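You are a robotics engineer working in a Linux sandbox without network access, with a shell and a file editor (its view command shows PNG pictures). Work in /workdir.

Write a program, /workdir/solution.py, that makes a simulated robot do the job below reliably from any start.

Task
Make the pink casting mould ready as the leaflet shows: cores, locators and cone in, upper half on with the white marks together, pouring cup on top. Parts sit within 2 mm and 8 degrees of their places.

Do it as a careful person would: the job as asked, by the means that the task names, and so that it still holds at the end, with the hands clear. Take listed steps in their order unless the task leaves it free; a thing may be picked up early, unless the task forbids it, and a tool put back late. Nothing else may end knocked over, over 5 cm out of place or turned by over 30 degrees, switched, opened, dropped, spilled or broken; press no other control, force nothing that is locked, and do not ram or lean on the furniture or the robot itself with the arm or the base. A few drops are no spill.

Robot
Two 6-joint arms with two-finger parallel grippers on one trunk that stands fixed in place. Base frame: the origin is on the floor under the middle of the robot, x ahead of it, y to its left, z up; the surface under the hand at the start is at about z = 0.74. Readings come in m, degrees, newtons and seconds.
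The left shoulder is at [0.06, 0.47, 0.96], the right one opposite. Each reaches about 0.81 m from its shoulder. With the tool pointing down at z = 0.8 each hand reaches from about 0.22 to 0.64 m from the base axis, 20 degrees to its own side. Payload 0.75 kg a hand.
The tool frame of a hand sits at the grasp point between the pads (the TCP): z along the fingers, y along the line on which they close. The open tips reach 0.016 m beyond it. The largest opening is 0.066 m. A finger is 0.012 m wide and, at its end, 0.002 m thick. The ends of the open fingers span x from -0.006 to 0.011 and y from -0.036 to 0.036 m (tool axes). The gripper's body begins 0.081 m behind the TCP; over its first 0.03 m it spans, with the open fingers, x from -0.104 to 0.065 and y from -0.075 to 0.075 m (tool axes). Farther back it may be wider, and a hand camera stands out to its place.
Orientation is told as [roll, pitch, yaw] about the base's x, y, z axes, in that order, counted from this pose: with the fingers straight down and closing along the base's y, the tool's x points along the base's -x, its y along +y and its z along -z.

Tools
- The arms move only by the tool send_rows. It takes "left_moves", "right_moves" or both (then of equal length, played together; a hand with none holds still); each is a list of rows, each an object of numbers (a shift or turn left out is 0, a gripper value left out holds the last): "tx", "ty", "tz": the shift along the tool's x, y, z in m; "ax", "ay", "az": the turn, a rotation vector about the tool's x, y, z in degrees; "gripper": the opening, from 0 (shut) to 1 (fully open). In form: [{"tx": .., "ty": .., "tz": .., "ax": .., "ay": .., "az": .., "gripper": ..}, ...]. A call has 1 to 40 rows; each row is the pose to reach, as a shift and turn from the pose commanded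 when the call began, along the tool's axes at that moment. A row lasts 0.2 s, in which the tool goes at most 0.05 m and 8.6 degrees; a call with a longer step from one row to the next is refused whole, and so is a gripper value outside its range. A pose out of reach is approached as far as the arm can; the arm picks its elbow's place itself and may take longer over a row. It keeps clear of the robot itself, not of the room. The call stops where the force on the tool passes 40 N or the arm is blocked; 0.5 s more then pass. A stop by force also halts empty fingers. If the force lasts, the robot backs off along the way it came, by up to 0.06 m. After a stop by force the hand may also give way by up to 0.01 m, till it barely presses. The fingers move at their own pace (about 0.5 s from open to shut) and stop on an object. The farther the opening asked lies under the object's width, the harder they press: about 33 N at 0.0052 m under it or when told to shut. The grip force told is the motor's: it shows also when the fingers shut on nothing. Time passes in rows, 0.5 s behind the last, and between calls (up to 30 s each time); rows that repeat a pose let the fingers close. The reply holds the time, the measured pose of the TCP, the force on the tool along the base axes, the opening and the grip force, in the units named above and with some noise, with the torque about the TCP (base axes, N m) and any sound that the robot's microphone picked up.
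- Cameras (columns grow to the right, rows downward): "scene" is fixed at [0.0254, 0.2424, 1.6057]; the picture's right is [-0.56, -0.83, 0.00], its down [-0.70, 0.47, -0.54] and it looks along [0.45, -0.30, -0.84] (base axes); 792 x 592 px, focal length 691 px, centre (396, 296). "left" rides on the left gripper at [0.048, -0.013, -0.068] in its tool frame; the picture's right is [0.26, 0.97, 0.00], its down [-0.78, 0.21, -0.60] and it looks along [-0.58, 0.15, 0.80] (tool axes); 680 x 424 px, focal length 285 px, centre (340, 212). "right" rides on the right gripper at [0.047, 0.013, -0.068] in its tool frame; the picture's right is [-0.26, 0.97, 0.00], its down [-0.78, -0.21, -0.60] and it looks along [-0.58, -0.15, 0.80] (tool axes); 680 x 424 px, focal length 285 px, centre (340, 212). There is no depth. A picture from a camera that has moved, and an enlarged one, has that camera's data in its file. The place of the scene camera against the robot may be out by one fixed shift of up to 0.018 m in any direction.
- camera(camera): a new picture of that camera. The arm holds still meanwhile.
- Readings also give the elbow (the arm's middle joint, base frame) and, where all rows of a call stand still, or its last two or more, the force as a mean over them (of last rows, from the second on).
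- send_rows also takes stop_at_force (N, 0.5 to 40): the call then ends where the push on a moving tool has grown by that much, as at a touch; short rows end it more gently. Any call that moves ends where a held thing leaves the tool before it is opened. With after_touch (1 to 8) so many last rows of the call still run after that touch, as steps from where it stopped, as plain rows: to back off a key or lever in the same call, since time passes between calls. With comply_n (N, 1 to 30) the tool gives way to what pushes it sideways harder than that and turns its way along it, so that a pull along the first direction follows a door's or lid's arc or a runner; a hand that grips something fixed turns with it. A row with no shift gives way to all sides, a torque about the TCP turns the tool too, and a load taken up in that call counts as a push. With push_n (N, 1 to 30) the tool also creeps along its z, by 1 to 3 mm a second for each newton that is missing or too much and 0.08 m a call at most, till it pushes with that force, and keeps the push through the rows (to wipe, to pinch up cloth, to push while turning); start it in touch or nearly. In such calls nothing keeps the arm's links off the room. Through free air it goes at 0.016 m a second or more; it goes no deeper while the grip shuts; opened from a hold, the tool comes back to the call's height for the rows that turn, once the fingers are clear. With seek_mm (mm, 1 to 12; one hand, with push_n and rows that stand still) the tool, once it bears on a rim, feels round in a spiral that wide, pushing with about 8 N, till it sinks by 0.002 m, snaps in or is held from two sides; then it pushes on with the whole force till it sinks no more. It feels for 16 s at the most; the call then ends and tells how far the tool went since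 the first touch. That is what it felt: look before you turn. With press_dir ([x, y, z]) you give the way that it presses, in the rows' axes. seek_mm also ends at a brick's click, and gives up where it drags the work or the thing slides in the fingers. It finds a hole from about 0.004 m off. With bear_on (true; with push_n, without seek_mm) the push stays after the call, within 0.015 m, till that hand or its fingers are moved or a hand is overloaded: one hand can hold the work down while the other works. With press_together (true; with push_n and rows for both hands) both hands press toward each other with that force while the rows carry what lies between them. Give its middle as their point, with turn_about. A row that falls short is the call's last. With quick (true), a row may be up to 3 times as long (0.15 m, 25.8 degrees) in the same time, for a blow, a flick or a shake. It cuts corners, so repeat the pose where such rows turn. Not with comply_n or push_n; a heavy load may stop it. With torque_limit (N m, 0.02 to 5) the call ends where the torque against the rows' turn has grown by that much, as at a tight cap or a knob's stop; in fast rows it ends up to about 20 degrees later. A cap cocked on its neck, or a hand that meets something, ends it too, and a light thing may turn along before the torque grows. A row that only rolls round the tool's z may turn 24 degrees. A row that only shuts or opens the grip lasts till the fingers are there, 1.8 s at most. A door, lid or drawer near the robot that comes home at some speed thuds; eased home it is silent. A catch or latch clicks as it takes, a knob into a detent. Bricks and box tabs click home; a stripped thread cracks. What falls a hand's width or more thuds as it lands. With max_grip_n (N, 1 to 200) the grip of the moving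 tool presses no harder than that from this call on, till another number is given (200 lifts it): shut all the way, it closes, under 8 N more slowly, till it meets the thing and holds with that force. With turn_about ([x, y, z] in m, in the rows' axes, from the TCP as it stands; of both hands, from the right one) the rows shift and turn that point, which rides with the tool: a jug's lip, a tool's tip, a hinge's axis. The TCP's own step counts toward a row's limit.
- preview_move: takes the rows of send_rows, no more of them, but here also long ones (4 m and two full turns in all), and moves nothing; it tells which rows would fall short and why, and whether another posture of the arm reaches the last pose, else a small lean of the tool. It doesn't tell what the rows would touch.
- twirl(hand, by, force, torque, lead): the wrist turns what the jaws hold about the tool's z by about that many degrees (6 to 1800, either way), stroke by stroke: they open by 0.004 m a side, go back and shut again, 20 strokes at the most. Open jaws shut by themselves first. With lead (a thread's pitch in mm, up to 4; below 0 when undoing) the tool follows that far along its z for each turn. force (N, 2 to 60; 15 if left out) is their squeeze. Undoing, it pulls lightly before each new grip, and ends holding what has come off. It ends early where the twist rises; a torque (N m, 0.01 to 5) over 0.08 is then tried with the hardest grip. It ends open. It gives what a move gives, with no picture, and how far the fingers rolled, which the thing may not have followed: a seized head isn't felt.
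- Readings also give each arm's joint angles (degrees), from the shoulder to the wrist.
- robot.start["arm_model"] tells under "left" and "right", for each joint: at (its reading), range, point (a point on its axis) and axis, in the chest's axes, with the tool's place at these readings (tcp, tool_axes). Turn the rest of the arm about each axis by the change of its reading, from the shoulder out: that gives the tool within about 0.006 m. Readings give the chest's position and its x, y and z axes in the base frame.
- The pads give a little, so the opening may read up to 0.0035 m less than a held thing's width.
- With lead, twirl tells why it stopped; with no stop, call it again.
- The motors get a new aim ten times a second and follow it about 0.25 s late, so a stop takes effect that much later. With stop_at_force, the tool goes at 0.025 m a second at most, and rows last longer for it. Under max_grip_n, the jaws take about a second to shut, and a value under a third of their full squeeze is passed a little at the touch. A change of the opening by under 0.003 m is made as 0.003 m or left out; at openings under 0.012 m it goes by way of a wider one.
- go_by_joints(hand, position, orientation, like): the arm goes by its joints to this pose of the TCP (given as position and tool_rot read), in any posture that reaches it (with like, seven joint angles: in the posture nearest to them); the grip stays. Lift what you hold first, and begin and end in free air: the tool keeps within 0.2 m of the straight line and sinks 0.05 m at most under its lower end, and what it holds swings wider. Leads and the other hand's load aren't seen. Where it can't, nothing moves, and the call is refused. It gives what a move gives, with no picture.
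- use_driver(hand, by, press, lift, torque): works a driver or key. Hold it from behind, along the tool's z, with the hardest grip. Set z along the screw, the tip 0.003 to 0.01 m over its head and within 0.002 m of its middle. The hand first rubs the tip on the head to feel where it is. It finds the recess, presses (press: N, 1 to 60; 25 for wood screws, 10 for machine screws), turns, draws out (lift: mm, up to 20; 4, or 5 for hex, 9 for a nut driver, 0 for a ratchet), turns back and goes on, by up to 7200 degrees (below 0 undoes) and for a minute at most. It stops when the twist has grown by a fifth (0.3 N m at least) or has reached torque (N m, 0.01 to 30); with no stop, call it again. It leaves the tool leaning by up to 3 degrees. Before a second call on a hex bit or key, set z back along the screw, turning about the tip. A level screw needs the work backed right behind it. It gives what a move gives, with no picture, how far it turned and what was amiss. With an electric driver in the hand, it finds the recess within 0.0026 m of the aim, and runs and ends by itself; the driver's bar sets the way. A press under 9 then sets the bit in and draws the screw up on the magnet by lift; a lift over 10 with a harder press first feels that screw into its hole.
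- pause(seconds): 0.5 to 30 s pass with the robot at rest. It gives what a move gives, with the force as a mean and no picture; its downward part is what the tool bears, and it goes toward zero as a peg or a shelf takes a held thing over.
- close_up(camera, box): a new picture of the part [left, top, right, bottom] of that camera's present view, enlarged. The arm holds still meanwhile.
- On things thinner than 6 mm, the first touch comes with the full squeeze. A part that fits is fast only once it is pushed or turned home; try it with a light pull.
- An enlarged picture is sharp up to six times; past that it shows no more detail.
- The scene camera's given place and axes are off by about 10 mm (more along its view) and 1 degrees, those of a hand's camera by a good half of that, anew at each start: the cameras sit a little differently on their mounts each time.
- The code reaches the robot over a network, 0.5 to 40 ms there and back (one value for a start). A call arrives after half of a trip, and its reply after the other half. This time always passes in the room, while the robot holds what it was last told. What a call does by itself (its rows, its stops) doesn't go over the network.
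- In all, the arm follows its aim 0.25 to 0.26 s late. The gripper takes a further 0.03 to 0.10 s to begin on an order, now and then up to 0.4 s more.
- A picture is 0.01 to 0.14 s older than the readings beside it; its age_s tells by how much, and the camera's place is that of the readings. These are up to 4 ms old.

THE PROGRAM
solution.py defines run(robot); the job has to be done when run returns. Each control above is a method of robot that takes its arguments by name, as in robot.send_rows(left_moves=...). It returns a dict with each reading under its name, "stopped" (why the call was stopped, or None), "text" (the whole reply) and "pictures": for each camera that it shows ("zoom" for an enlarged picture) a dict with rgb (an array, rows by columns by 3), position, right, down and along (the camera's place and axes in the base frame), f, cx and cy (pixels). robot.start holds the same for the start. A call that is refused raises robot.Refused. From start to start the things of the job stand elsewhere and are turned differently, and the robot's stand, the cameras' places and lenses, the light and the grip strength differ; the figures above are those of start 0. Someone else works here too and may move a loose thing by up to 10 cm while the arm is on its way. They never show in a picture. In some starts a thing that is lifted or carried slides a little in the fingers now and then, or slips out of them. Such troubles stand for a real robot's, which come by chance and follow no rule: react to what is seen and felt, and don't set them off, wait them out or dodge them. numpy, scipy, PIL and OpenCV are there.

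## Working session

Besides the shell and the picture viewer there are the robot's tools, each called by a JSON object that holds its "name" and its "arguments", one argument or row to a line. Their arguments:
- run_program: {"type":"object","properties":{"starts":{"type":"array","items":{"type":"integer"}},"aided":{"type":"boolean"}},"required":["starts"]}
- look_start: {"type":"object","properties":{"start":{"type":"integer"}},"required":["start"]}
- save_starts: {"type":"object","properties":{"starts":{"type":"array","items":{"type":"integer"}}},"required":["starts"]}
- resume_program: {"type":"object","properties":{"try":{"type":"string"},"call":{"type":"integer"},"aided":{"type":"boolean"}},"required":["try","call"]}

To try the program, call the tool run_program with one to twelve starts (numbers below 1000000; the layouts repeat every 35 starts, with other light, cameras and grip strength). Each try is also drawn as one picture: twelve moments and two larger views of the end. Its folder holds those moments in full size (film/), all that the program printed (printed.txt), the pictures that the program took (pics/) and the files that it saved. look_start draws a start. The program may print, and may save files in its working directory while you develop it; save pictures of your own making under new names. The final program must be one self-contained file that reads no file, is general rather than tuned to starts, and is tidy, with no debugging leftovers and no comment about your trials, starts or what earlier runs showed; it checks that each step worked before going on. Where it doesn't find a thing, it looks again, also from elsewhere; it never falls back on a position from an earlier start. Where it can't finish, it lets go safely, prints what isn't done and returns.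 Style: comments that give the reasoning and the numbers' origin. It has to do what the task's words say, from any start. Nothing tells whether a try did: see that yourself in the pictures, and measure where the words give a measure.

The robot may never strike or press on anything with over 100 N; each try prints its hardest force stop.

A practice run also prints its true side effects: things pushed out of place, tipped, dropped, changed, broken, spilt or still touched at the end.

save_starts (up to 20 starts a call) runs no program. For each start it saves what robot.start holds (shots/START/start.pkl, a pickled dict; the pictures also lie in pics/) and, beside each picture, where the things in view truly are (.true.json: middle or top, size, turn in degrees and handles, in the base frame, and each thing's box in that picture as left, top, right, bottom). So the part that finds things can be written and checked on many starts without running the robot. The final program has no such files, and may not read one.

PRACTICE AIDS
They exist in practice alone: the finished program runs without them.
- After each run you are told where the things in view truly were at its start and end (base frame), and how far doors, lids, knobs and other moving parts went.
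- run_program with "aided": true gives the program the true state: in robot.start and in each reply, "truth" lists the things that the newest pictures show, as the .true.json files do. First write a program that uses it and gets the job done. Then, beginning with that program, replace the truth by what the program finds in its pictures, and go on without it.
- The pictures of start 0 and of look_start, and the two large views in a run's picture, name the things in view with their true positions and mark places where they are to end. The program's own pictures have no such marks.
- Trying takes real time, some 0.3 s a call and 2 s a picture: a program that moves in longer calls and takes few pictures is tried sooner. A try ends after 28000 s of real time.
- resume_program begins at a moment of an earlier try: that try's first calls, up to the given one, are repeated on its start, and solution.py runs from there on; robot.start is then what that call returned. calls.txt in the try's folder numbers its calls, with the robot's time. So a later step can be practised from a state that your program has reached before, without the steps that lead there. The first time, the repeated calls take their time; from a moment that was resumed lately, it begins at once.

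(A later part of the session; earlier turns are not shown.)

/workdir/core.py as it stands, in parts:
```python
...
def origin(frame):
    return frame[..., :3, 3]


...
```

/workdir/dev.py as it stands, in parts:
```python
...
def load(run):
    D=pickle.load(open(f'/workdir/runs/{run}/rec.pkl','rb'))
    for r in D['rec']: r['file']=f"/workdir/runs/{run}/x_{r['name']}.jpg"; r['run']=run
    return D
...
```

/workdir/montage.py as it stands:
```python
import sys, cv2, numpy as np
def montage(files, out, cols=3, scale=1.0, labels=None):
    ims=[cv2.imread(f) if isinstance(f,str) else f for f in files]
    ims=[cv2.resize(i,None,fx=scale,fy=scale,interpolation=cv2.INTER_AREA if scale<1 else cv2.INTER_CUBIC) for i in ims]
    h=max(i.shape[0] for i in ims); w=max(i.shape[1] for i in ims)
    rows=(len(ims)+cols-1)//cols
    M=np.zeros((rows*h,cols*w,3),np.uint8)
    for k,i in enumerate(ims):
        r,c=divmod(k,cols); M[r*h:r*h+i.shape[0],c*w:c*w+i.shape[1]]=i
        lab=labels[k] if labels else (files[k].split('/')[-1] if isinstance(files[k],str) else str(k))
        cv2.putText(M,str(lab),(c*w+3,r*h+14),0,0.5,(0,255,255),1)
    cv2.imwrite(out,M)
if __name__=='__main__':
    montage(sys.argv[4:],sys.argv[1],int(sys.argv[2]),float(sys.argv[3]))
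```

View /workdir/v/m.png

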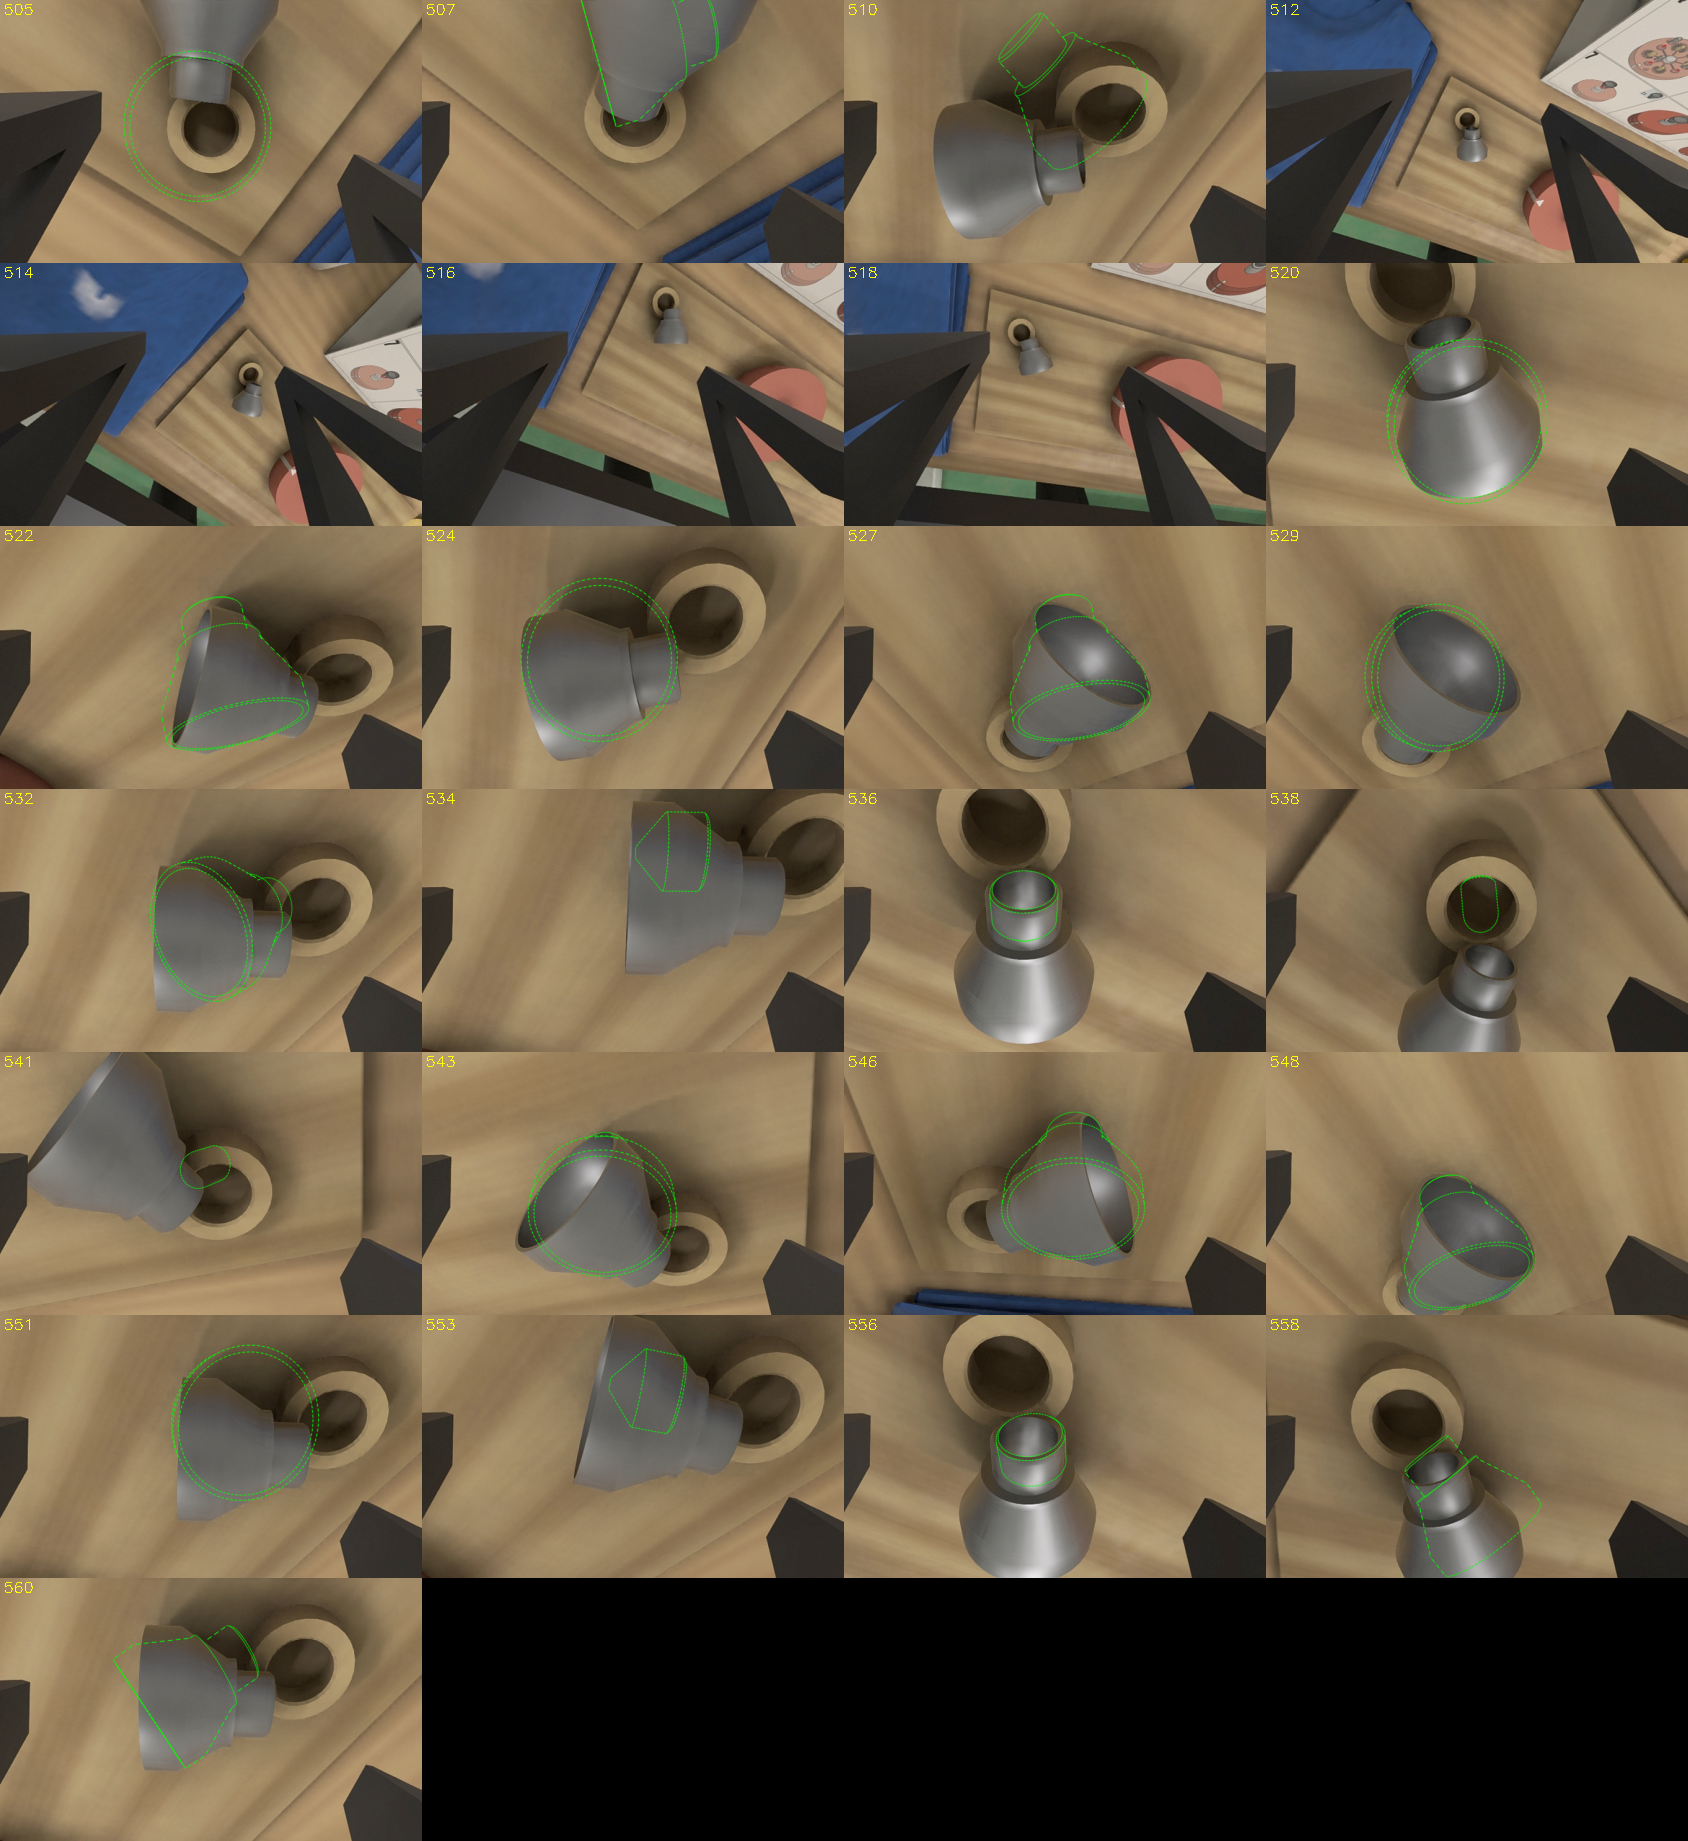

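```bash
cd /workdir && grep -v TEXT runs/021_start58/log.txt | awk '$1>=300 && $1<=365' | cut -c1-170; ./py - <<'E'
from dev import *
D=load('021_start58')
for r in D['rec']:
    if 280<r['name']<345: print(r['name'],r['side'],origin(r['hand']).round(),[(t['centre'],t['tilt']) for t in r['truth'] if t['name']=='pouring cup'])
E
```

```text
 301   confirm round core 0.83 True [-0.   0.2 -0.   0.   0.   0. ] TRUE [-0.2 -0.5  0. ] t0
 304   settle [-1.4  1.3 -0.3] -> [ 0.2 -0.9  0.  -0.1  0.3 -0. ] 1
 306   gap 12.6
 307   held 0.90 0.90 0.90 [-0.5  0.1  0.1 -0.4 -0.1 -0.2] gap 12.6 TRUE [-0.3 -0.3 -0.2] t1
 307 INSERT round core [  0. -56. -10.] tilt 25 camup
 309   carried [-0.1  0.4 -1.4  0.1  0.1 -0.1] tq 8.8
 310   learn left [ 0.3  0.2 -0.1 -0.  -0.2 -0. ] True
 312   held 0.85 0.85 0.85 [ 0.1  0.  -0.4 -0.1  0.1 -0. ] gap 12.6 TRUE [-0.1 -0.4  0.1] t1
 313   learn left [ 0.1  0.1  0.2 -0.1 -0.1  0. ] True
 318   swing from [ 0.4 -1.1  6.1] calls 5 to [ 1.7 -2.6  9.4]
 319   held 0.87 0.89 0.87 [-0.1  0.  -0.2  0.1 -2.   0. ] gap 12.6 TRUE [-0.  -0.1  0.2] t1
 319   down False [ 1.7 -2.6  9.4] [ 1.2 -2.3  9.6  0.8  1.3  0.2] [-5.7, 5.3, 4.1] TRUE [-0.  -0.1  0.2] t1
 321   held 0.87 0.88 0.88 [ 0.  -0.  -0.1  0.2 -0.2  0.1] gap 12.6 TRUE [ 0.7 -0.7  0.4] t1
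 322   learn left [ 0.2  0.3 -0.2  0.  -0.2  0. ] True
 323   swing from [ 0.6 -0.9  4.2] calls 1 to [-0.3  0.2  5.6]
 325   held 0.93 0.93 0.92 [ 0.1 -0.   0.   0.2  0.9  0.1] gap 12.6 TRUE [0.9 0.4 0. ] t0
 325   down True [-0.7  0.1 -0. ] [-0.4 -0.   0.  -0.1 -0.6  0.1] [-2.9, 4.4, 4.2] TRUE [0.9 0.4 0. ] t0
 329   learn left [ 0.1  0.   0.3 -0.  -0.1  0. ] True
 329   seated round core True 0.76 0.77 0.3 1.8 TRUE [ 0.6 -0.4  0. ] t0
 329 PICK round core [552. 232. 747.] lean 90 left tilt 0 camdown roll 0 width 14.0 
 332   confirm round core 0.87 True [-0.7  0.  -0.   0.   0.  -0. ] TRUE [1.  0.4 0. ] t90
 334   settle [-0.3  0.6  0.2] -> [-0.3  0.6  0.2 -0.   0.4 -0.1] 0
 336   gap 12.9
 337   held 0.91 0.92 0.48 [-0.2  0.1  0.2 -0.  -0.8  0.4] gap 12.9 TRUE [ 0.5 -0.1  0.2] t90
 338   carried [ 0.3 -0.2  0.  -0.   0.  -0.3] tq 7.1
 339   held 0.80 0.81 0.49 [ 0.  -0.   0.   0.   0.2 -0.1] gap 12.9 TRUE [0.5 0.1 0. ] t91
 339 SET DOWN round core [360.  90. 759.] lean 90 tilt 1
 344   at [-0.4  0.1 -0.   0.1  0.   0. ]
 344 PICK round core [360.  90. 759.] lean 90 right tilt 45 camdown roll 0 width 14.0 
 348   confirm round core 0.74 True [ 0.3 -0.1  0.3 -0.   0.  -0.3] TRUE [-0.   0.8 -0.3] t90
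 350   settle [ 0.4 -0.7 -0.3] -> [ 0.4 -0.7 -0.3  0.2  0.2 -0.1] 0
 352   gap 12.9
 353   held 0.77 0.79 0.78 [-0.4  0.2  0.4 -0.2 -0.4 -0.2] gap 12.9 TRUE [-0.6 -0.3  0.3] t90
 353 INSERT round core [-56.   0. -10.] tilt 45 camup
 355   carried [-1.4 -0.9 -0.5 -0.1  0.3  0.2] tq 7.7
 356   learn right [-0.3  0.1  0.5  0.1  0.1 -0.1] True
 358   held 0.85 0.85 0.85 [ 0.1  0.  -0.2 -0.1  0.2 -0.1] gap 12.9 TRUE [ 0.6 -0.2  0.2] t179
 359   learn right [-0.  -0.  -0.2 -0.  -0.  -0. ] True
 361   swing from [2.  1.  5.4] calls 2 to [-0.2  0.   5.7]
 363   held 0.85 0.87 0.85 [-0.2 -0.1  1.5  0.1  3.4  0.1] gap 12.9 TRUE [ 1.6 -0.9  1.4] t179
 363   down True [-0.4  0.1 -0.2] [-1.7  1.2 -1.3  2.8  3.1 -0.3] [-3.1, -2.5, 3.0] TRUE [ 1.6 -0.9  1.4] t179
283 left [473.  75. 797.] [([0.484, 0.206, 0.775], 0)]
285 left [359. -67. 810.] [([0.484, 0.206, 0.775], 0)]
287 left [359. -68. 787.] [([0.484, 0.206, 0.775], 0)]
288 left [359. -68. 787.] [([0.484, 0.206, 0.775], 0)]
293 left [359. -67. 777.] [([0.484, 0.206, 0.775], 0)]
297 left [358. -67. 813.] [([0.484, 0.206, 0.775], 0)]
301 left [431. 225. 808.] [([0.484, 0.206, 0.775], 0)]
307 left [432. 227. 796.] [([0.484, 0.206, 0.775], 0)]
310 left [471. -60. 808.] [([0.484, 0.206, 0.775], 0)]
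312 left [472. -61. 792.] [([0.484, 0.206, 0.775], 0)]
313 left [472. -61. 792.] [([0.484, 0.206, 0.775], 0)]
319 left [473. -63. 786.] [([0.484, 0.206, 0.775], 0)]
321 left [472. -61. 789.] [([0.484, 0.206, 0.775], 0)]
322 left [472. -61. 789.] [([0.484, 0.206, 0.775], 0)]
325 left [471. -60. 776.] [([0.484, 0.206, 0.775], 0)]
329 left [470. -61. 812.] [([0.484, 0.206, 0.775], 0)]
332 left [546. 233. 783.] [([0.484, 0.206, 0.775], 0)]
337 left [546. 233. 774.] [([0.484, 0.206, 0.775], 0)]
339 left [355.  86. 782.] [([0.455, 0.186, 0.778], 90)]
```

```bash
cd /workdir && cat src/e_space.py src/d_arm.py
```

```text
# ---------------------------------------------------------------------------
# The bench, mapped from above in cells of 2 mm
# ---------------------------------------------------------------------------

MAP_CORNER = np.array([0.0, -800.0])
MAP_POINTS = np.dstack([*np.meshgrid(np.arange(0, 1000, 2.0), np.arange(-800, 800, 2.0)),
                        np.zeros((800, 500))])
BOARD_CORNERS = np.array([[-120, -335, 0], [120, -335, 0], [120, 335, 0], [-120, 335, 0.0]])
# The wooden ring for the cup, in the board's frame.
CUP_RING = np.array([70, 280, 14]) + 21 * level(np.arange(0, 360, 20.0))
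CLOTH_TOP, LEAFLET_TOP = 800.0, 1000.0


def cells_of(points):
    return ((np.asarray(points)[..., :2] - MAP_CORNER) / 2).round().astype(np.int32)


def cells_near(point, radius):
    return length((MAP_POINTS - point)[..., :2]) < radius


def mapped(view, image, height):
    """The picture laid out on the map at this height; zero beyond 50 degrees from plumb."""
    pixels = view.pixels(MAP_POINTS + [0, 0, height]).astype(np.float32)
    laid = cv2.remap(image, pixels, None, cv2.INTER_NEAREST)
    laid[~cells_near(view.eye, 1.2 * (view.eye[Z] - height))] = 0
    return laid


def small(mask, area):
    """The patches of a map's mask that are under so many square millimetres."""
    _, numbers, stats, _ = cv2.connectedComponentsWithStats(mask.astype(np.uint8))
    return mask & (4 * stats[:, cv2.CC_STAT_AREA] < area)[numbers]


class HeightMap:
    """How high things stand."""

    def __init__(self, heights):
        self.heights = np.array(heights, np.float32)

    def add(self, corners, margin=0.0):
        """Raise the ground under the hull of these points to the highest of them."""
        mask = np.zeros(self.heights.shape, np.uint8)
        hull = cv2.convexHull(cells_of(corners))
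        cv2.fillConvexPoly(mask, hull, 1)
        if margin >= 2:
            cv2.polylines(mask, [hull], True, 1, int(margin))
        np.maximum(self.heights, np.float32(corners[:, Z].max()), out=self.heights, where=mask > 0)

    def at(self, points):
        cells = cells_of(points).clip(0, [499, 799])
        return self.heights[cells[..., 1], cells[..., 0]]

    def clearance(self, hands, points):
        """For each pose of the hand, how far its lowest point stays above what is under it."""
        placed = carry(hands, points)
        return (placed[..., Z] - self.at(placed)).min(-1)


def find_board(views):
    """The frame of the board, which lies square on the bench, from the edges that lie in wood."""
    edges, counts = np.zeros((2, 800, 500), np.float32)
    for view in views:
        wood = shrunk(mapped(view, colours(view), BOARD_TOP) == WOOD, 2.5)
        shades = np.log(mapped(view, blurred(view.rgb, 0.8), BOARD_TOP).astype(np.float32) + 20)
        along_y, along_x = ((slope**2).sum(-1) for slope in np.gradient(shades, axis=(0, 1)))
        edges += wood * (along_x - along_y) / (blurred(along_x + along_y, 2.5) + 0.03**2)
        counts += wood
    template = np.zeros((336, 121), np.float32)
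    template[:, [0, -1]], template[[0, -1]] = 1, -1
    scores = cv2.matchTemplate(edges / (counts + 1), template, cv2.TM_CCORR)
    column, row = cv2.minMaxLoc(scores)[3]
    return shift_to(MAP_POINTS[row, column] - BOARD_CORNERS[0] + [0, 0, BOARD_TOP])


class Bench:
    """What the wide pictures have shown: bare wood, things in the way, and likely parts."""

    def __init__(self):
        self.board = None
        self.wood, self.bare = np.zeros((2, 800, 500), bool)
        self.cloth_votes, self.part_votes = np.zeros((2, 800, 500), np.float32)
        self.upper_half_at = None
        # Till it is mapped, all is taken to be as high as the cup, with the leaflet at the back.
        self.fixed = self.with_robot(np.where(MAP_POINTS[..., X] > 690, LEAFLET_TOP, CLOTH_TOP))

    @staticmethod
    def with_robot(heights):
        """The plate that carries the arms ends at x = 185 and z = 815; the arms shun it too."""
        return np.where(MAP_POINTS[..., X] < 200, np.maximum(heights, 830), heights)

    def take_in(self, views, mould):
        """Update the map from these views, in which the known parts are masked."""
        odd, pink, seen = np.zeros((3, 800, 500), np.float32)
        for view in views:
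            labels = colours(view)
            on_table = mapped(view, labels, 746)
            self.wood |= on_table == WOOD
            self.cloth_votes += 2.0 * np.isin(on_table, (BRASS, OTHER)) - (on_table != UNSEEN)
            # For a part that lies on it, the lower half with its white mark is just more ground.
            on_mould = view.cover(carry(mould @ shift(z=-MOULD_THICKNESS), DISC.corners), 1) > 0
            mark = np.vstack([WHITE_MARK, WHITE_MARK + [12, 0, -MOULD_THICKNESS]])
            on_mark = view.cover(carry(mould, mark), 2 * view.scale(origin(mould))) > 0
            labels[on_mould & (labels == PINK) | on_mark & (labels != UNSEEN)] = WOOD
            laid = mapped(view, labels, 762)
            # Paper and cloth are pale and large; a cone's top is 700 mm2 and the cup 3000 at most.
            pale = small(np.isin(laid, (WHITE, PINK, BRASS)), 1500) & (laid != PINK)
            patches = small(opened(pale | np.isin(laid, (DARK, GREY, OTHER)), 1.25), 5000)
            shown = shrunk(laid != UNSEEN, 3.5)
            odd += patches & shown
            pink += (laid == PINK) & shown
            seen += shown
        self.note_halves(mould, pink / (seen + 0.5))
        self.bare = self.wood & ~small(self.wood, 50000)
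        if self.board is None:
            self.board = find_board(views)
        self.fixed = self.with_robot(self.standing())
        amid_wood = ((blurred(self.bare.astype(np.float32), 15) - 0.35) / 0.35).clip(0, 1)
        self.part_votes = blurred(odd, 1.5) / (blurred(seen, 1.5) + 1) * amid_wood

    def note_halves(self, mould, pink):
        """Find the upper half roughly. What is under the halves counts as wood."""
        disc = cv2.resize(DISC_PICTURE, (101, 101), interpolation=cv2.INTER_AREA)
        _, share, _, (column, row) = cv2.minMaxLoc(cv2.filter2D(pink, -1, disc / disc.sum()))
        self.upper_half_at = MAP_POINTS[row, column] + [0, 0, MOULD_TOP] if share > 0.35 else None
        for middle in (origin(mould), self.upper_half_at):
            if middle is not None:
                self.wood |= cells_near(middle, MOULD_RADIUS + 6)

    def standing(self):
        """Heights of the board and of all that is wider than the cup and never showed wood."""
        x, y, _ = np.moveaxis(MAP_POINTS - origin(self.board), -1, 0)
        things = grown(shrunk(~self.bare, 18), 20) & ~self.bare & (x > x[self.bare].min() + 15)
        # The rim of a cloth may lack votes, but nothing tall is that thin.
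        no_cloth = things & (blurred(self.cloth_votes, 8) <= 0) & (x > 125)
        tall = grown(shrunk(no_cloth, 9), 14) & things
        # Behind the board stands the leaflet, which leans back by 30 degrees; then comes a bin.
        foot = cv2.erode(np.where(tall, x, 999).min(1, keepdims=True), np.ones((25, 1)))
        leaflet = (TABLE_TOP + 4 + 1.8 * (x - foot)).clip(max=LEAFLET_TOP)
        slope = np.where(y < 260, leaflet, LEAFLET_TOP)
        ground = HeightMap(np.select([tall, things], [slope, CLOTH_TOP], TABLE_TOP))
        ground.add(carry(self.board, BOARD_CORNERS), 2)
        ground.add(carry(self.board, CUP_RING), 3)
        return ground.heights

    def likely_parts(self, least):
        """Points with at least these votes for a part, the best first."""
        votes, points = self.part_votes.copy(), []
        while votes.max() > least and len(points) < 30:
            points.append(MAP_POINTS[np.unravel_index(votes.argmax(), votes.shape)] + [0, 0, 762])
            votes[cells_near(points[-1], 17)] = 0
        return points

    def in_ring(self, point):
        return length((point - carry(self.board, CUP_RING).mean(0))[:2]) < 15

    def dismiss(self, point, radius):
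        self.part_votes[cells_near(point, radius)] = 0

    def free_spots(self, ground, kind):
        """Points to set a part down on: flat, bare as far as the fingers reach, and well apart."""
        spots = []
        for height in (BOARD_TOP, TABLE_TOP):
            room = shrunk(self.bare & (ground.heights == height), max(34, kind.radius + 4) / 2)
            for point in MAP_POINTS[::5, ::5][room[::5, ::5]] + [0, 0, height]:
                near = abs(point[Y]) < 330 + kind.radius and point[X] < 600
                if near and all(length(point - spot) > 65 for spot in spots):
                    spots.append(point)
        return np.array(spots).reshape(-1, 3)


# ---------------------------------------------------------------------------
# Keeping the hand clear
# ---------------------------------------------------------------------------


def hand_points(gap):
    """Points on the fingers, the camera and the gripper's body, in the hand's frame."""
    points = []
    for side in (-1, 1):
        for back in (1e-3, 5, 10, 16, 24, 34, 46, 60, 78):
            ring = finger(side, gap, back)[0]
            points += [ring, (ring + np.roll(ring, 1, 0)) / 2]
    # The robot's description gives the body's extent; the camera is a 36 mm cube at its place.
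    points.append(np.stack(grid(np.linspace(-45, 62, 6), np.linspace(-75, 75, 9), [-97]), -1))
    points.append(np.stack(grid([30, 45, 60], np.linspace(-32, 32, 5), [-78]), -1))
    points.append(np.stack(grid([-107, -85, -65], [-30, -10, 10, 30], [-110, -135]), -1))
    return np.concatenate(points)


def strain(angles, slack=0.0):
    """A cost that grows as a posture nears a joint's limit; infinite within `slack` of it."""
    room = np.minimum(angles - LOWEST_ANGLES, HIGHEST_ANGLES - angles)
    cost = (((15 - room).clip(0) / 15)**2).sum(-1)
    return np.where((room > slack).all(-1), cost, np.inf)


def travel(arm, hand, ground, gap=None, held=None, margin=18.0):
    """Go to a pose by the joints, which avoids the wrist's singularity, lifted where needed."""
    goal = arm.angles_for(hand)
    points = np.concatenate([hand_points(arm.gap), hand_points(arm.gap if gap is None else gap)])
    if held is not None:
        points = np.concatenate([points, held.skin])
    # On its way the hand strays sideways by up to 5 mm.
    strays = np.r_[np.eye(3), -np.eye(3)] * [5, 5, 0]
    points = np.concatenate([points + stray for stray in strays])
    step = step_between(arm.hand, hand)
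    count = int(max(length(step[:3]) / 8, abs(goal - arm.angles).max() / 2)) + 2
    hands = arm.calibration.hand(arm.side, np.linspace(arm.angles, goal, count))
    room = ground.clearance(hands, points)
    lifts = (np.minimum(margin, np.linspace(room[0], room[-1], count)) - room).clip(0)
    # A ramp of 8 mm a step on both sides of each lift keeps the way smooth.
    apart = abs(np.arange(count) - np.arange(count)[:, None])
    lifts = (lifts - 8 * (apart - 1).clip(0)).max(1).clip(0)
    path = arm.angles_for(shift(z=lifts) @ hands)
    pace = 3 if held is None else 2
    kept = np.r_[np.arange(0 if lifts[0] > 2 else 1, count - 1)[::pace], count - 1]
    arm.follow(np.vstack([path[kept], goal]) if lifts[-1] > 0 else path[kept], gap)
    # Friction explains a degree at most. More means that the robot has altered the command.
    if abs(arm.angles - goal).max() > 2.5:
        arm.restate_aim()
        arm.follow(goal[None])


def viewpoints(arm, target, distance, ground):
    """Poses that show the target just ahead of the fingertips: hands, sight lines and costs."""
    yaws, pitches = grid(np.arange(0, 360, 15.0), np.arange(-30, 61, 10.0))
    hands = hand_frame(np.zeros(3), yaws, pitches)
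    sights = hands[:, :3, :3] @ unit([8, 0, 0] - origin(arm.mount))
    hands = shift_to(target - distance * sights - hands[:, :3, :3] @ origin(arm.mount)) @ hands
    angles = arm.angles_for(hands)
    costs = strain(angles) + abs(angles - arm.angles).max(1) / 200
    room = np.min([ground.clearance(shift(x, y) @ hands, hand_points(WIDEST_GAP))
                   for x, y in ((8, 0), (-8, 0), (0, 8), (0, -8))], 0)
    return hands, sights, np.where(room > 12, costs, np.inf)


# ---------------------------------------------------------------------------
# Calibration. The hands truly lie some millimetres and degrees from where they
# are read, so each sight of the lower half corrects a model of the arm (a Kalman
# filter): a shift of its base, an offset of each joint, and one of the hand.
# ---------------------------------------------------------------------------

# The hand's frame lies between the fingertips, which the robot's description puts here.
TIPS_FROM_TCP = shift(3, 0, 16.5)
# How far each term may be off: together "some millimetres and 2 to 6 degrees", as described.
ARM_DOUBT = [5, 5, 5, 1, 1.5, 1.5, 3, 3, 1, 1, 1, 1, 1, 5]
MOULD_DOUBT = [300, 300, 90]


class Calibration:
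    """The state holds 14 numbers for each arm, then x, y and heading of the lower half."""

    def __init__(self):
        self.state = np.zeros(31)
        self.doubt = np.diag(np.array(ARM_DOUBT * 2 + MOULD_DOUBT, float)**2)

    @staticmethod
    def terms(side, state):
        own = state[..., :14] if side == "left" else state[..., 14:28]
        offsets = np.concatenate([own[..., 3:8], 0 * own[..., :1]], -1)
        return shift_to(own[..., :3]), offsets, TIPS_FROM_TCP @ nudged(np.eye(4), own[..., 8:])

    def hand(self, side, angles, state=None):
        base, offsets, tips = self.terms(side, self.state if state is None else state)
        return base @ tcp_of(side, angles + offsets) @ tips

    def angles(self, side, hand):
        base, offsets, tips = self.terms(side, self.state)
        return angles_of(side, inverse(base) @ hand @ inverse(tips)) - offsets

    def mould(self, state=None):
        x, y, turn = (self.state if state is None else state)[..., 28:].T
        return shift(x, y, MOULD_TOP) @ about(Z, turn)

    def release_mould(self, frame):
        """The lower half may have moved: start its place afresh from this frame."""
        self.state[28:] = [*origin(frame)[:2], heading(frame[:3, X])]
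        self.doubt[28:], self.doubt[:, 28:] = 0, 0
        self.doubt[28:, 28:] = np.diag(np.array(MOULD_DOUBT, float)**2)

    def learn(self, side, angles, mould, spread):
        """Take in a sight of the lower half; False if it can't have stayed where it was."""
        seen = inverse(self.hand(side, angles)) @ mould
        # The arm is not quite rigid: 0.4 mm and 0.15 degrees are left over in any such model.
        loose = 0.4 + 0.002 * length(origin(seen))
        noise = 0.3 * spread + np.diag([loose**2] * 3 + [0.15**2] * 3)
        state = self.state
        for _ in range(3):
            tried = state + np.vstack([np.zeros(31), 0.01 * np.eye(31)])
            misses = step_between(self.mould(tried), self.hand(side, angles, tried) @ seen)
            slopes = (misses[1:] - misses[0]).T / 0.01
            miss = misses[0] + slopes @ (self.state - state)
            weight = np.linalg.inv(slopes @ self.doubt @ slopes.T + noise)
            gain = self.doubt @ slopes.T @ weight
            state = self.state - gain @ miss
        # Six terms of noise add up to about 6; 45 is far beyond chance.
        if miss @ weight @ miss > 45:
            return False
        self.state, self.doubt = state, self.doubt - gain @ slopes @ self.doubt
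        self.doubt[:28, :28] += np.diag((0.01 * np.array(ARM_DOUBT * 2))**2)
        return True


# ---------------------------------------------------------------------------
# Moving an arm
# ---------------------------------------------------------------------------

WIDEST_GAP = 66.0
# The scatter of a reading of the TCP, and that of an angle which is rounded to 0.1 degrees.
TCP_NOISE, ROUNDING_NOISE = [0.08, 0.08, 0.08, 0.05, 0.05, 0.05], 0.03
# A soft joint with friction rests short of its command by so many degrees:
#   a + b * own + c * load + way * (d + e * |own + load / 2|) + ripple.
# own and load are the torques of the arm's weight and of what it holds, and way is the sign of its
# last motion. These values are typical of the difference between command and reading; each move
# refines them.
USUAL_LAG = [[0.0, 0.00, 0.00, 0.15, 0.00, 0],
             [-0.4, -0.16, -0.28, 0.20, 0.14, 0],
             [0.0, -0.10, -0.28, 0.15, 0.08, 0],
             [0.0, -0.70, -0.80, 0.15, 0.00, 0],
             [0.0, -0.70, -0.80, 0.22, 0.00, 0],
             [0.0, 0.00, 0.00, 0.22, 0.00, 0]]
LAG_DOUBT = [0.2, 0.05, 0.08, 0.1, 0.03, 0.2]
# Steps under these angles, about 0.2 mm at the fingertips, are lost in the friction.
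STILL = np.array([0.025, 0.04, 0.05, 0.05, 0.05, 0.2])
SHOULDER = np.eye(6)[1]
# Weights for a fine correction, in mm2 to the square degree: the wrist is to do most of it.
RELUCTANCE = [4, 0, 2, 0.05, 0.05, 1000]


class Blocked(Exception):
    """The arm was stopped on its way."""


def usual_mount(side):
    """The hand camera's place in the hand's frame, as the robot's description gives it."""
    sign = 1 if side == "left" else -1
    right, along = unit(np.array([[0.256 * sign, 0.967, 0], [-0.576, 0.153 * sign, 0.803]]))
    down = unit(np.cross(along, right))
    axes = np.stack([np.cross(down, along), down, along], -1)
    return inverse(TIPS_FROM_TCP) @ frame_of([47.3, -12.6 * sign, -68], axes)


class Arm:
    def __init__(self, robot, side, calibration):
        self.robot, self.side, self.calibration = robot, side, calibration
        self.mount = usual_mount(side)
        self.lag = np.array(USUAL_LAG, float)
        self.lag_doubt = np.tile(np.diag(LAG_DOUBT)**2, (6, 1, 1))
        self.way = np.zeros(6)
        self.load = 0.0
        self.read(robot.start)
        self.aim = self.angles

    def read(self, reply):
        """The joint readings are rounded to 0.1 degrees; the finer TCP reading refines them."""
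        side, self.reply = self.side, reply
        self.gap = 1000 * reply[f"{side}_finger_gap"]
        turn = Rotation.from_euler("xyz", reply[f"{side}_tool_rot"], degrees=True).as_matrix()
        tcp = frame_of(1000 * np.array(reply[f"{side}_position"]), turn) @ FINGERS_DOWN
        # The third of the seven readings is a blank, and the elbow's is 90 at a right angle.
        angles = np.delete(reply[f"{side}_joint angles"], 2) - [0, 0, 90, 0, 0, 0]
        angles = angles * JOINT_SIGNS[side]
        near = tcp_of(side, angles + np.vstack([np.zeros(6), 0.01 * np.eye(6)]))
        misses = step_between(tcp, near) / TCP_NOISE
        slopes = (misses[1:] - misses[0]) / 0.01
        certainty = slopes @ slopes.T + np.eye(6) / ROUNDING_NOISE**2
        self.angles = angles - np.linalg.solve(certainty, slopes @ misses[0])

    @property
    def hand(self):
        return self.calibration.hand(self.side, self.angles)

    def angles_for(self, hand):
        return self.calibration.angles(self.side, hand)

    def restate_aim(self):
        """Command the aim absolutely, since rows only shift a command that can't be read."""
        tcp = tcp_of(self.side, self.aim) @ inverse(FINGERS_DOWN)
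        turn = Rotation.from_matrix(tcp[:3, :3]).as_euler("xyz", degrees=True)
        try:
            self.read(self.robot.go_by_joints(
                hand=self.side, position=(origin(tcp) / 1000).tolist(), orientation=turn.tolist(),
                like=self.reply[f"{self.side}_joint angles"]))
        except self.robot.Refused:
            self.aim = self.aim_for(self.angles, self.way)
        else:
            self.check_stop()

    def check_stop(self):
        """After a stop the robot takes the measured pose for its command."""
        if self.reply["stopped"]:
            self.aim = self.angles
            raise Blocked(self.reply["stopped"])

    def lag_terms(self, angles, way):
        own = gravity_torques(self.side, angles, 0.0)
        load, one = gravity_torques(self.side, angles, self.load) - own, np.ones_like(own)
        return np.stack([one, own, load, way * one, way * abs(own + load / 2), one], -1)

    def aim_for(self, angles, way):
        return angles + (self.lag_terms(angles, way) * self.lag).sum(-1)

    def forget_ripple(self, steps):
        """The friction's ripple is local: what is known of it fades over some degrees of travel."""
        kept = np.exp(-abs(steps).sum(0) / 5 - 0.1)
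        self.lag[:, -1] *= kept
        self.lag_doubt[:, -1] *= kept[:, None]
        self.lag_doubt[:, :, -1] *= kept[:, None]
        self.lag_doubt[:, -1, -1] += (1 - kept**2) * LAG_DOUBT[-1]**2

    def learn_lag(self, moved):
        terms = self.lag_terms(self.angles, self.way)
        misses = self.aim - self.aim_for(self.angles, self.way)
        # A joint that stuck tells something only if it was pulled harder than thought needed.
        telling = (moved * self.way > 0.05) | (misses * self.way > 0)
        for joint in np.flatnonzero(telling & (abs(misses).max() < 2.5)):
            doubt, term = self.lag_doubt[joint], terms[joint]
            gain = doubt @ term / (term @ doubt @ term + 0.1**2)
            self.lag[joint] += gain * misses[joint].clip(-0.8, 0.8)
            doubt -= np.outer(gain, term @ doubt)

    def send(self, aims, gap=None):
        """Command these joint angles one after the other, in rows within the robot's limits."""
        rows = []
        # A row may go 50 mm and 8.6 degrees; a way that is straight in the joints is a bit longer.
        for start, end in zip([self.aim, *aims], aims):
            step = step_between(tcp_of(self.side, start), tcp_of(self.side, end))
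            count = int(max(length(step[:3]) / 44, length(step[3:]) / 7.6)) + 1
            rows += list(np.linspace(start, end, count + 1)[1:])
        # 20 rows turn the tool by less than half a turn, which keeps their rotation vectors unique.
        for first in range(0, len(rows), 20):
            part = np.array(rows[first:first + 20])
            tools = inverse(tcp_of(self.side, self.aim)) @ tcp_of(self.side, part)
            steps = step_between(np.eye(4), tools) / [1000, 1000, 1000, 1, 1, 1]
            moves = [dict(zip(("tx", "ty", "tz", "ax", "ay", "az"), row)) for row in steps.tolist()]
            if gap is not None:
                moves[0]["gripper"] = float(np.clip(gap / WIDEST_GAP, 0, 1))
            self.read(self.robot.send_rows(**{f"{self.side}_moves": moves}))
            self.aim = part[-1]
            self.check_stop()

    def follow(self, path, gap=None, free=True):
        """Go along these joint angles, with each command ahead of its joint by the lag.

        A joint that is to stay is commanded to the middle of its friction, where it sticks.
        """
        before = self.angles
        steps = np.diff(np.vstack([before, path]), axis=0)
        ways = np.sign(steps) * (abs(steps).sum(0) > STILL)
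        self.way = ways[-1]
        self.forget_ripple(steps)
        aims = self.aim_for(path, ways)
        self.send([*aims, aims[-1]], gap)
        if free:
            self.learn_lag(self.angles - before)

    def slopes(self, point):
        """How far this point of the hand's frame goes for a degree of each joint."""
        near = self.calibration.hand(self.side, self.angles + 0.01 * np.eye(6))
        return (carry(near, point[None])[:, 0] - carry(self.hand, point[None])).T / 0.01

    def settle(self, hand, tolerance, tries):
        """Correct till the fingertips are within the tolerance sideways, twice that in height."""
        for _ in range(tries):
            miss = origin(hand) - origin(self.hand)
            if length(miss * [1, 1, 0.5]) < tolerance:
                return
            # The three big joints alone make up for a small error of the wrist.
            slopes = self.slopes(np.zeros(3))[:, :3]
            step = np.linalg.solve(slopes.T @ slopes + 0.05 * np.eye(3), slopes.T @ miss)
            self.follow((self.angles + np.r_[step, 0, 0, 0])[None])

    def straight(self, start, end, pace):
        """Joint angles along the straight way between two poses of the hand, `pace` mm apart."""
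        step = step_between(start, end)
        count = int(max(length(step[:3]) / pace, length(step[3:]) / 5)) + 1
        return self.angles_for(nudged(start, np.linspace(0, 1, count + 1)[1:, None] * step))

    def line(self, hand, pace, free=True):
        self.follow(self.straight(self.hand, hand, pace), free=free)

    def swung_up(self, hand, height):
        """The pose from which the shoulder alone lowers the hand by so much into this one."""
        reach = length((origin(hand) - SHOULDERS[self.side])[:2])
        angles = self.angles_for(hand) - np.degrees(height / reach) * SHOULDER
        return self.calibration.hand(self.side, angles)

    def swing_in(self, foot, mouth):
        """Lead this point of the hand's frame into the mouth of a hole.

        Joints that start together break loose at different times, which throws the hand a
        millimetre or two off its line. So the light wrist joints take aim first, and then the
        shoulder alone swings the point 4 mm deep into the hole.
        """
        for tries_left in range(3, -1, -1):
            slopes, miss = self.slopes(foot), mouth - carry(self.hand, foot[None])[0]
            step = np.linalg.solve(slopes.T @ slopes + np.diag(RELUCTANCE), slopes.T @ miss)
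            swing = step * SHOULDER
            if length(slopes @ swing - miss) < 0.45 or not tries_left:
                break
            self.follow((self.angles + step - swing)[None])
        sink = -SHOULDER / slopes[Z, 1]
        self.follow(self.angles + np.linspace(0.25, 1, 4)[:, None] * (swing + 4 * sink), free=False)
        # The shoulder may have stuck short, or a chamfer may need a firmer push.
        if carry(self.hand, foot[None])[0, Z] > mouth[Z] - 2.3:
            self.send([self.aim + 3 * sink] * 2)

    def press(self, **how):
        """Let the robot push straight down by itself. It tells the end of a search as a stop."""
        self.send([self.aim_for(self.angles + 0.2 * SHOULDER, SHOULDER)])
        down = DOWN @ tcp_of(self.side, self.aim)[:3, :3]
        moves = {f"{self.side}_moves": [{}] * 4}
        self.read(self.robot.send_rows(**moves, press_dir=down.tolist(), **how))
        self.aim = self.aim_for(self.angles, SHOULDER)
        self.restate_aim()

    def grip(self, gap):
        self.send([self.aim], gap)

    def view_from(self, hand, picture=None):
        """What the camera sees with the hand in this pose, the fingers masked."""
        view = View(picture or self.robot.start["pictures"][self.side], hand @ self.mount)
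        for side in (-1, 1):
            corners = carry(hand, finger(side, self.gap, 75).reshape(-1, 3))
            view.hide(corners, 0.8 * view.scale(origin(hand)))
        return view

    def picture(self, point=None, size=None):
        """A new view; with a point, enlarged to `size` mm around it."""
        if point is None:
            reply = self.robot.camera(camera=self.side)
            return self.view_from(self.hand, reply["pictures"][self.side])
        whole = self.view_from(self.hand)
        frame = np.array(whole.free.shape[::-1], float)
        half = frame / 2 * np.clip(size * whole.scale(point) / frame[1], 1 / 6, 1)
        middle = np.clip(whole.pixels(point), half, frame - half)
        box = np.r_[middle - half, middle + half].clip(0, np.tile(frame, 2))
        reply = self.robot.close_up(camera=self.side, box=box.tolist())
        return self.view_from(self.hand, reply["pictures"]["zoom"])

    def find_mount(self):
        """Find the open fingertips in the hand's own picture, which tells where the camera sits.

        Gives how well their silhouettes fit, and that mount.
        """
        view = self.picture(origin(self.hand), 80)
        view.place, view.free[:] = usual_mount(self.side), 1
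        tips = Assembly([Solid(finger(side, self.gap, 16), 0.8) for side in (-1, 1)])
        bright = view.rgb.max(-1).clip(55, 100).astype(float)

        def likeness(frame):
            shares = []
            for side in (-1, 1):
                whole, tip = (carry(frame, finger(side, self.gap, back).reshape(-1, 3))
                              for back in (75, 1))
                near = view.cover(tip, 5 * view.scale(origin(frame))) > 0
                shares.append(correlation(bright[near], 1.0 - view.cover(whole)[near]))
            return np.mean(shares)

        frames = [fit_solid(tips, shift(x, y, z), [view], np.eye(6)[:3] * 3, 2)[0]
                  for x, y, z in zip(*grid([-8, 0, 8], [-8, 0, 8], [-8, 0, 8]))]
        fits = [fit_solid(tips, frame, [view], np.diag([1, 1, 1, 0.4, 0.4, 0.4]), 5, 0.6)
                for frame in sorted(frames, key=likeness)[-6:]]
        frame, _ = max(fits, key=lambda fit: fit[1] + likeness(fit[0]))
        return likeness(frame), inverse(frame) @ view.place
```

```bash
cd /workdir && cat src/a_geometry.py; sed -n 335,342p runs/021_start58/calls.txt | cut -c1-600; awk '$1>=336 && $1<=340' runs/021_start58/log.txt; ls runs/021_start58 | grep -v '^x_'
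```

```text
"""Make the pink casting mould ready, in the leaflet's order: the cone, four drop cores, four round
cores and three locators into the lower half, then the upper half, then the pouring cup.

The holes leave well under a millimetre of play, while the hands lie several millimetres and degrees
from where they are read. So all is measured with the hand cameras: each arm is calibrated on the
lower half's engraving, and before a part goes in, one camera measures both it and its hole. Parts
may be moved or slip, so every step ends with a check, and what has gone missing is searched for.
"""

import copy

import cv2
import numpy as np
from scipy.spatial.transform import Rotation

# ---------------------------------------------------------------------------
# Frames. Lengths are in millimetres and angles in degrees. A frame is a 4 x 4
# matrix; the helpers also take whole arrays of them.
# ---------------------------------------------------------------------------

X, Y, Z = range(3)
DOWN = np.array([0, 0, -1.0])


def shift(x=0.0, y=0.0, z=0.0):
    x, y, z = np.broadcast_arrays(x, y, z)
    frame = np.tile(np.eye(4), x.shape + (1, 1))
    frame[..., :3, 3] = np.stack([x, y, z], -1)
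    return frame


def shift_to(point):
    return shift(*np.moveaxis(np.asarray(point, float), -1, 0))


def about(axis, degrees):
    angle = np.radians(degrees)
    frame = np.tile(np.eye(4), angle.shape + (1, 1))
    a, b = (axis + 1) % 3, (axis + 2) % 3
    frame[..., a, a] = frame[..., b, b] = np.cos(angle)
    frame[..., b, a] = np.sin(angle)
    frame[..., a, b] = -np.sin(angle)
    return frame


def frame_of(point, axes):
    frame = shift_to(point)
    frame[..., :3, :3] = axes
    return frame


def origin(frame):
    return frame[..., :3, 3]


def inverse(frame):
    axes = np.swapaxes(frame[..., :3, :3], -1, -2)
    return frame_of(-(axes @ frame[..., :3, 3:])[..., 0], axes)


def carry(frame, points):
    """Points given in the frame, in the axes that the frame is given in."""
    return points @ np.swapaxes(frame[..., :3, :3], -1, -2) + frame[..., None, :3, 3]


def nudged(frame, step):
    """The frame shifted by step[:3] and turned about its origin by step[3:]."""
    step = np.asarray(step, float)
    turn = Rotation.from_rotvec(step[..., 3:], degrees=True).as_matrix()
    return frame_of(origin(frame) + step[..., :3], turn @ frame[..., :3, :3])


def step_between(start, end):
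    """The step that nudges the one frame onto the other."""
    turn = end[..., :3, :3] @ np.swapaxes(start[..., :3, :3], -1, -2)
    turn = Rotation.from_matrix(turn).as_rotvec(degrees=True)
    return np.concatenate([origin(end) - origin(start), turn], -1)


def length(vectors):
    return np.linalg.norm(vectors, axis=-1)


def unit(vectors):
    return vectors / np.maximum(length(vectors), 1e-9)[..., None]


def level(degrees):
    """The level unit vector with this heading."""
    angle = np.radians(degrees)
    return np.stack([np.cos(angle), np.sin(angle), 0 * angle], -1)


def heading(vectors):
    return np.degrees(np.arctan2(vectors[..., Y], vectors[..., X]))


def angle_between(a, b):
    return np.degrees(np.arccos(np.clip((unit(a) * unit(b)).sum(-1), -1, 1)))


def wrapped(degrees):
    return (degrees + 180) % 360 - 180


def lean(frame):
    """How far the frame's z is from pointing up."""
    return np.degrees(np.arccos(np.clip(frame[..., Z, Z], -1, 1)))


def grid(*ranges):
    """Every combination of the ranges, as one flat array for each of them."""
    return [values.ravel() for values in np.meshgrid(*ranges, indexing="ij")]


# ---------------------------------------------------------------------------
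# Kinematics. The six joints are waist, shoulder, elbow, forearm roll, wrist
# pitch and wrist roll; the lengths and ranges are those of the robot's arm model.
# ---------------------------------------------------------------------------

SHOULDERS = {"left": np.array([60.0, 470, 960]), "right": np.array([60.0, -470, 960])}
UPPER_ARM = np.array([59.55, 0, 300])
FOREARM = 300.0
WRIST_TO_TCP = 199.7
FINGERS_DOWN = about(Y, 180.0)
JOINT_SIGNS = {"left": np.array([-1, 1, 1, -1, 1, -1]), "right": np.ones(6)}
# The wrist is kept bent, away from its singularity, and all joints some degrees
# inside their ranges, since the command has to run ahead of the joint.
LOWEST_ANGLES = np.array([-120, -60, -59, -150, 10, -168.0])
HIGHEST_ANGLES = np.array([120, 66, 80, 150, 118, 168.0])


def links(side, angles):
    """Frames after each of the six joints, and that of the TCP."""
    offsets = [SHOULDERS[side], (0, 0, 0), UPPER_ARM, (FOREARM, 0, 0), (0, 0, 0), (0, 0, 0)]
    frames = [np.eye(4)]
    for joint, (offset, axis) in enumerate(zip(offsets, (Z, Y, Y, X, Y, X))):
        frames.append(frames[-1] @ shift(*offset) @ about(axis, angles[..., joint]))
    return frames[1:] + [frames[-1] @ shift(WRIST_TO_TCP) @ about(Y, 90.0)]


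def tcp_of(side, angles):
    return links(side, angles)[-1]


def angles_of(side, tcp):
    """Joint angles, elbow up, for a pose of the TCP; out of reach the arm is straight."""
    wrist = origin(tcp) - WRIST_TO_TCP * tcp[..., :3, Z] - SHOULDERS[side]
    out, up, span, upper = length(wrist[..., :2]), wrist[..., Z], length(wrist), length(UPPER_ARM)
    bend = np.clip((upper**2 + span**2 - FOREARM**2) / (2 * upper * span), -1, 1)
    rise = np.arctan2(up, out) + np.arccos(bend)
    waist = heading(wrist)
    shoulder = np.degrees(np.arctan2(UPPER_ARM[Z], UPPER_ARM[X]) - rise)
    droop = -np.degrees(np.arctan2(up - upper * np.sin(rise), out - upper * np.cos(rise)))
    rest = about(Y, -droop) @ about(Z, -waist) @ tcp @ about(Y, -90.0)
    twists = np.degrees([np.arctan2(rest[..., Y, X], -rest[..., Z, X]),
                         np.arccos(np.clip(rest[..., X, X], -1, 1)),
                         np.arctan2(rest[..., X, Y], rest[..., X, Z])])
    return np.stack([waist, shoulder, droop - shoulder, *twists], -1)


def gravity_torques(side, angles, load):
    """Torque of the weight on each joint in N m, for links of about 0.75 kg and a load in kg."""
    frames = links(side, angles)
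    at = [origin(frame) / 1000 for frame in frames]
    masses = [(1, 0.8, (at[1] + at[2]) / 2), (2, 0.75, (at[2] + at[3]) / 2),
              (4, 0.75, at[3] + 0.4 * (at[6] - at[3])), (4, load, at[6])]
    torques = np.zeros(np.shape(angles))
    for joint, axis in ((1, Y), (2, Y), (3, X), (4, Y)):
        for last_joint, mass, centre in masses:
            if joint <= last_joint:
                moment = np.cross(centre - at[joint], [0, 0, -9.8 * mass])
                torques[..., joint] += (moment * frames[joint][..., :3, axis]).sum(-1)
    return torques


def hand_frame(point, yaw, pitch):
    """A hand whose fingers close along a level line; pitch swings them away from the camera."""
    return shift_to(point) @ about(Z, yaw) @ about(Y, -np.asarray(pitch, float)) @ FINGERS_DOWN
335 523.1 s send_rows
336 524.7 s send_rows
337 524.7 s close_up
338 528.8 s send_rows
339 528.8 s close_up
340 530.4 s send_rows
341 531.8 s send_rows
342 532.7 s send_rows
 336   gap 12.9
 337   held 0.91 0.92 0.48 [-0.2  0.1  0.2 -0.  -0.8  0.4] gap 12.9 TRUE [ 0.5 -0.1  0.2] t90
 338   carried [ 0.3 -0.2  0.  -0.   0.  -0.3] tq 7.1
 339   held 0.80 0.81 0.49 [ 0.  -0.   0.   0.   0.2 -0.1] gap 12.9 TRUE [0.5 0.1 0. ] t91
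 339 SET DOWN round core [360.  90. 759.] lean 90 tilt 1
calls.txt
film
film.png
log.txt
pics
printed.txt
rec.pkl
scene.pkl
solution.py
```

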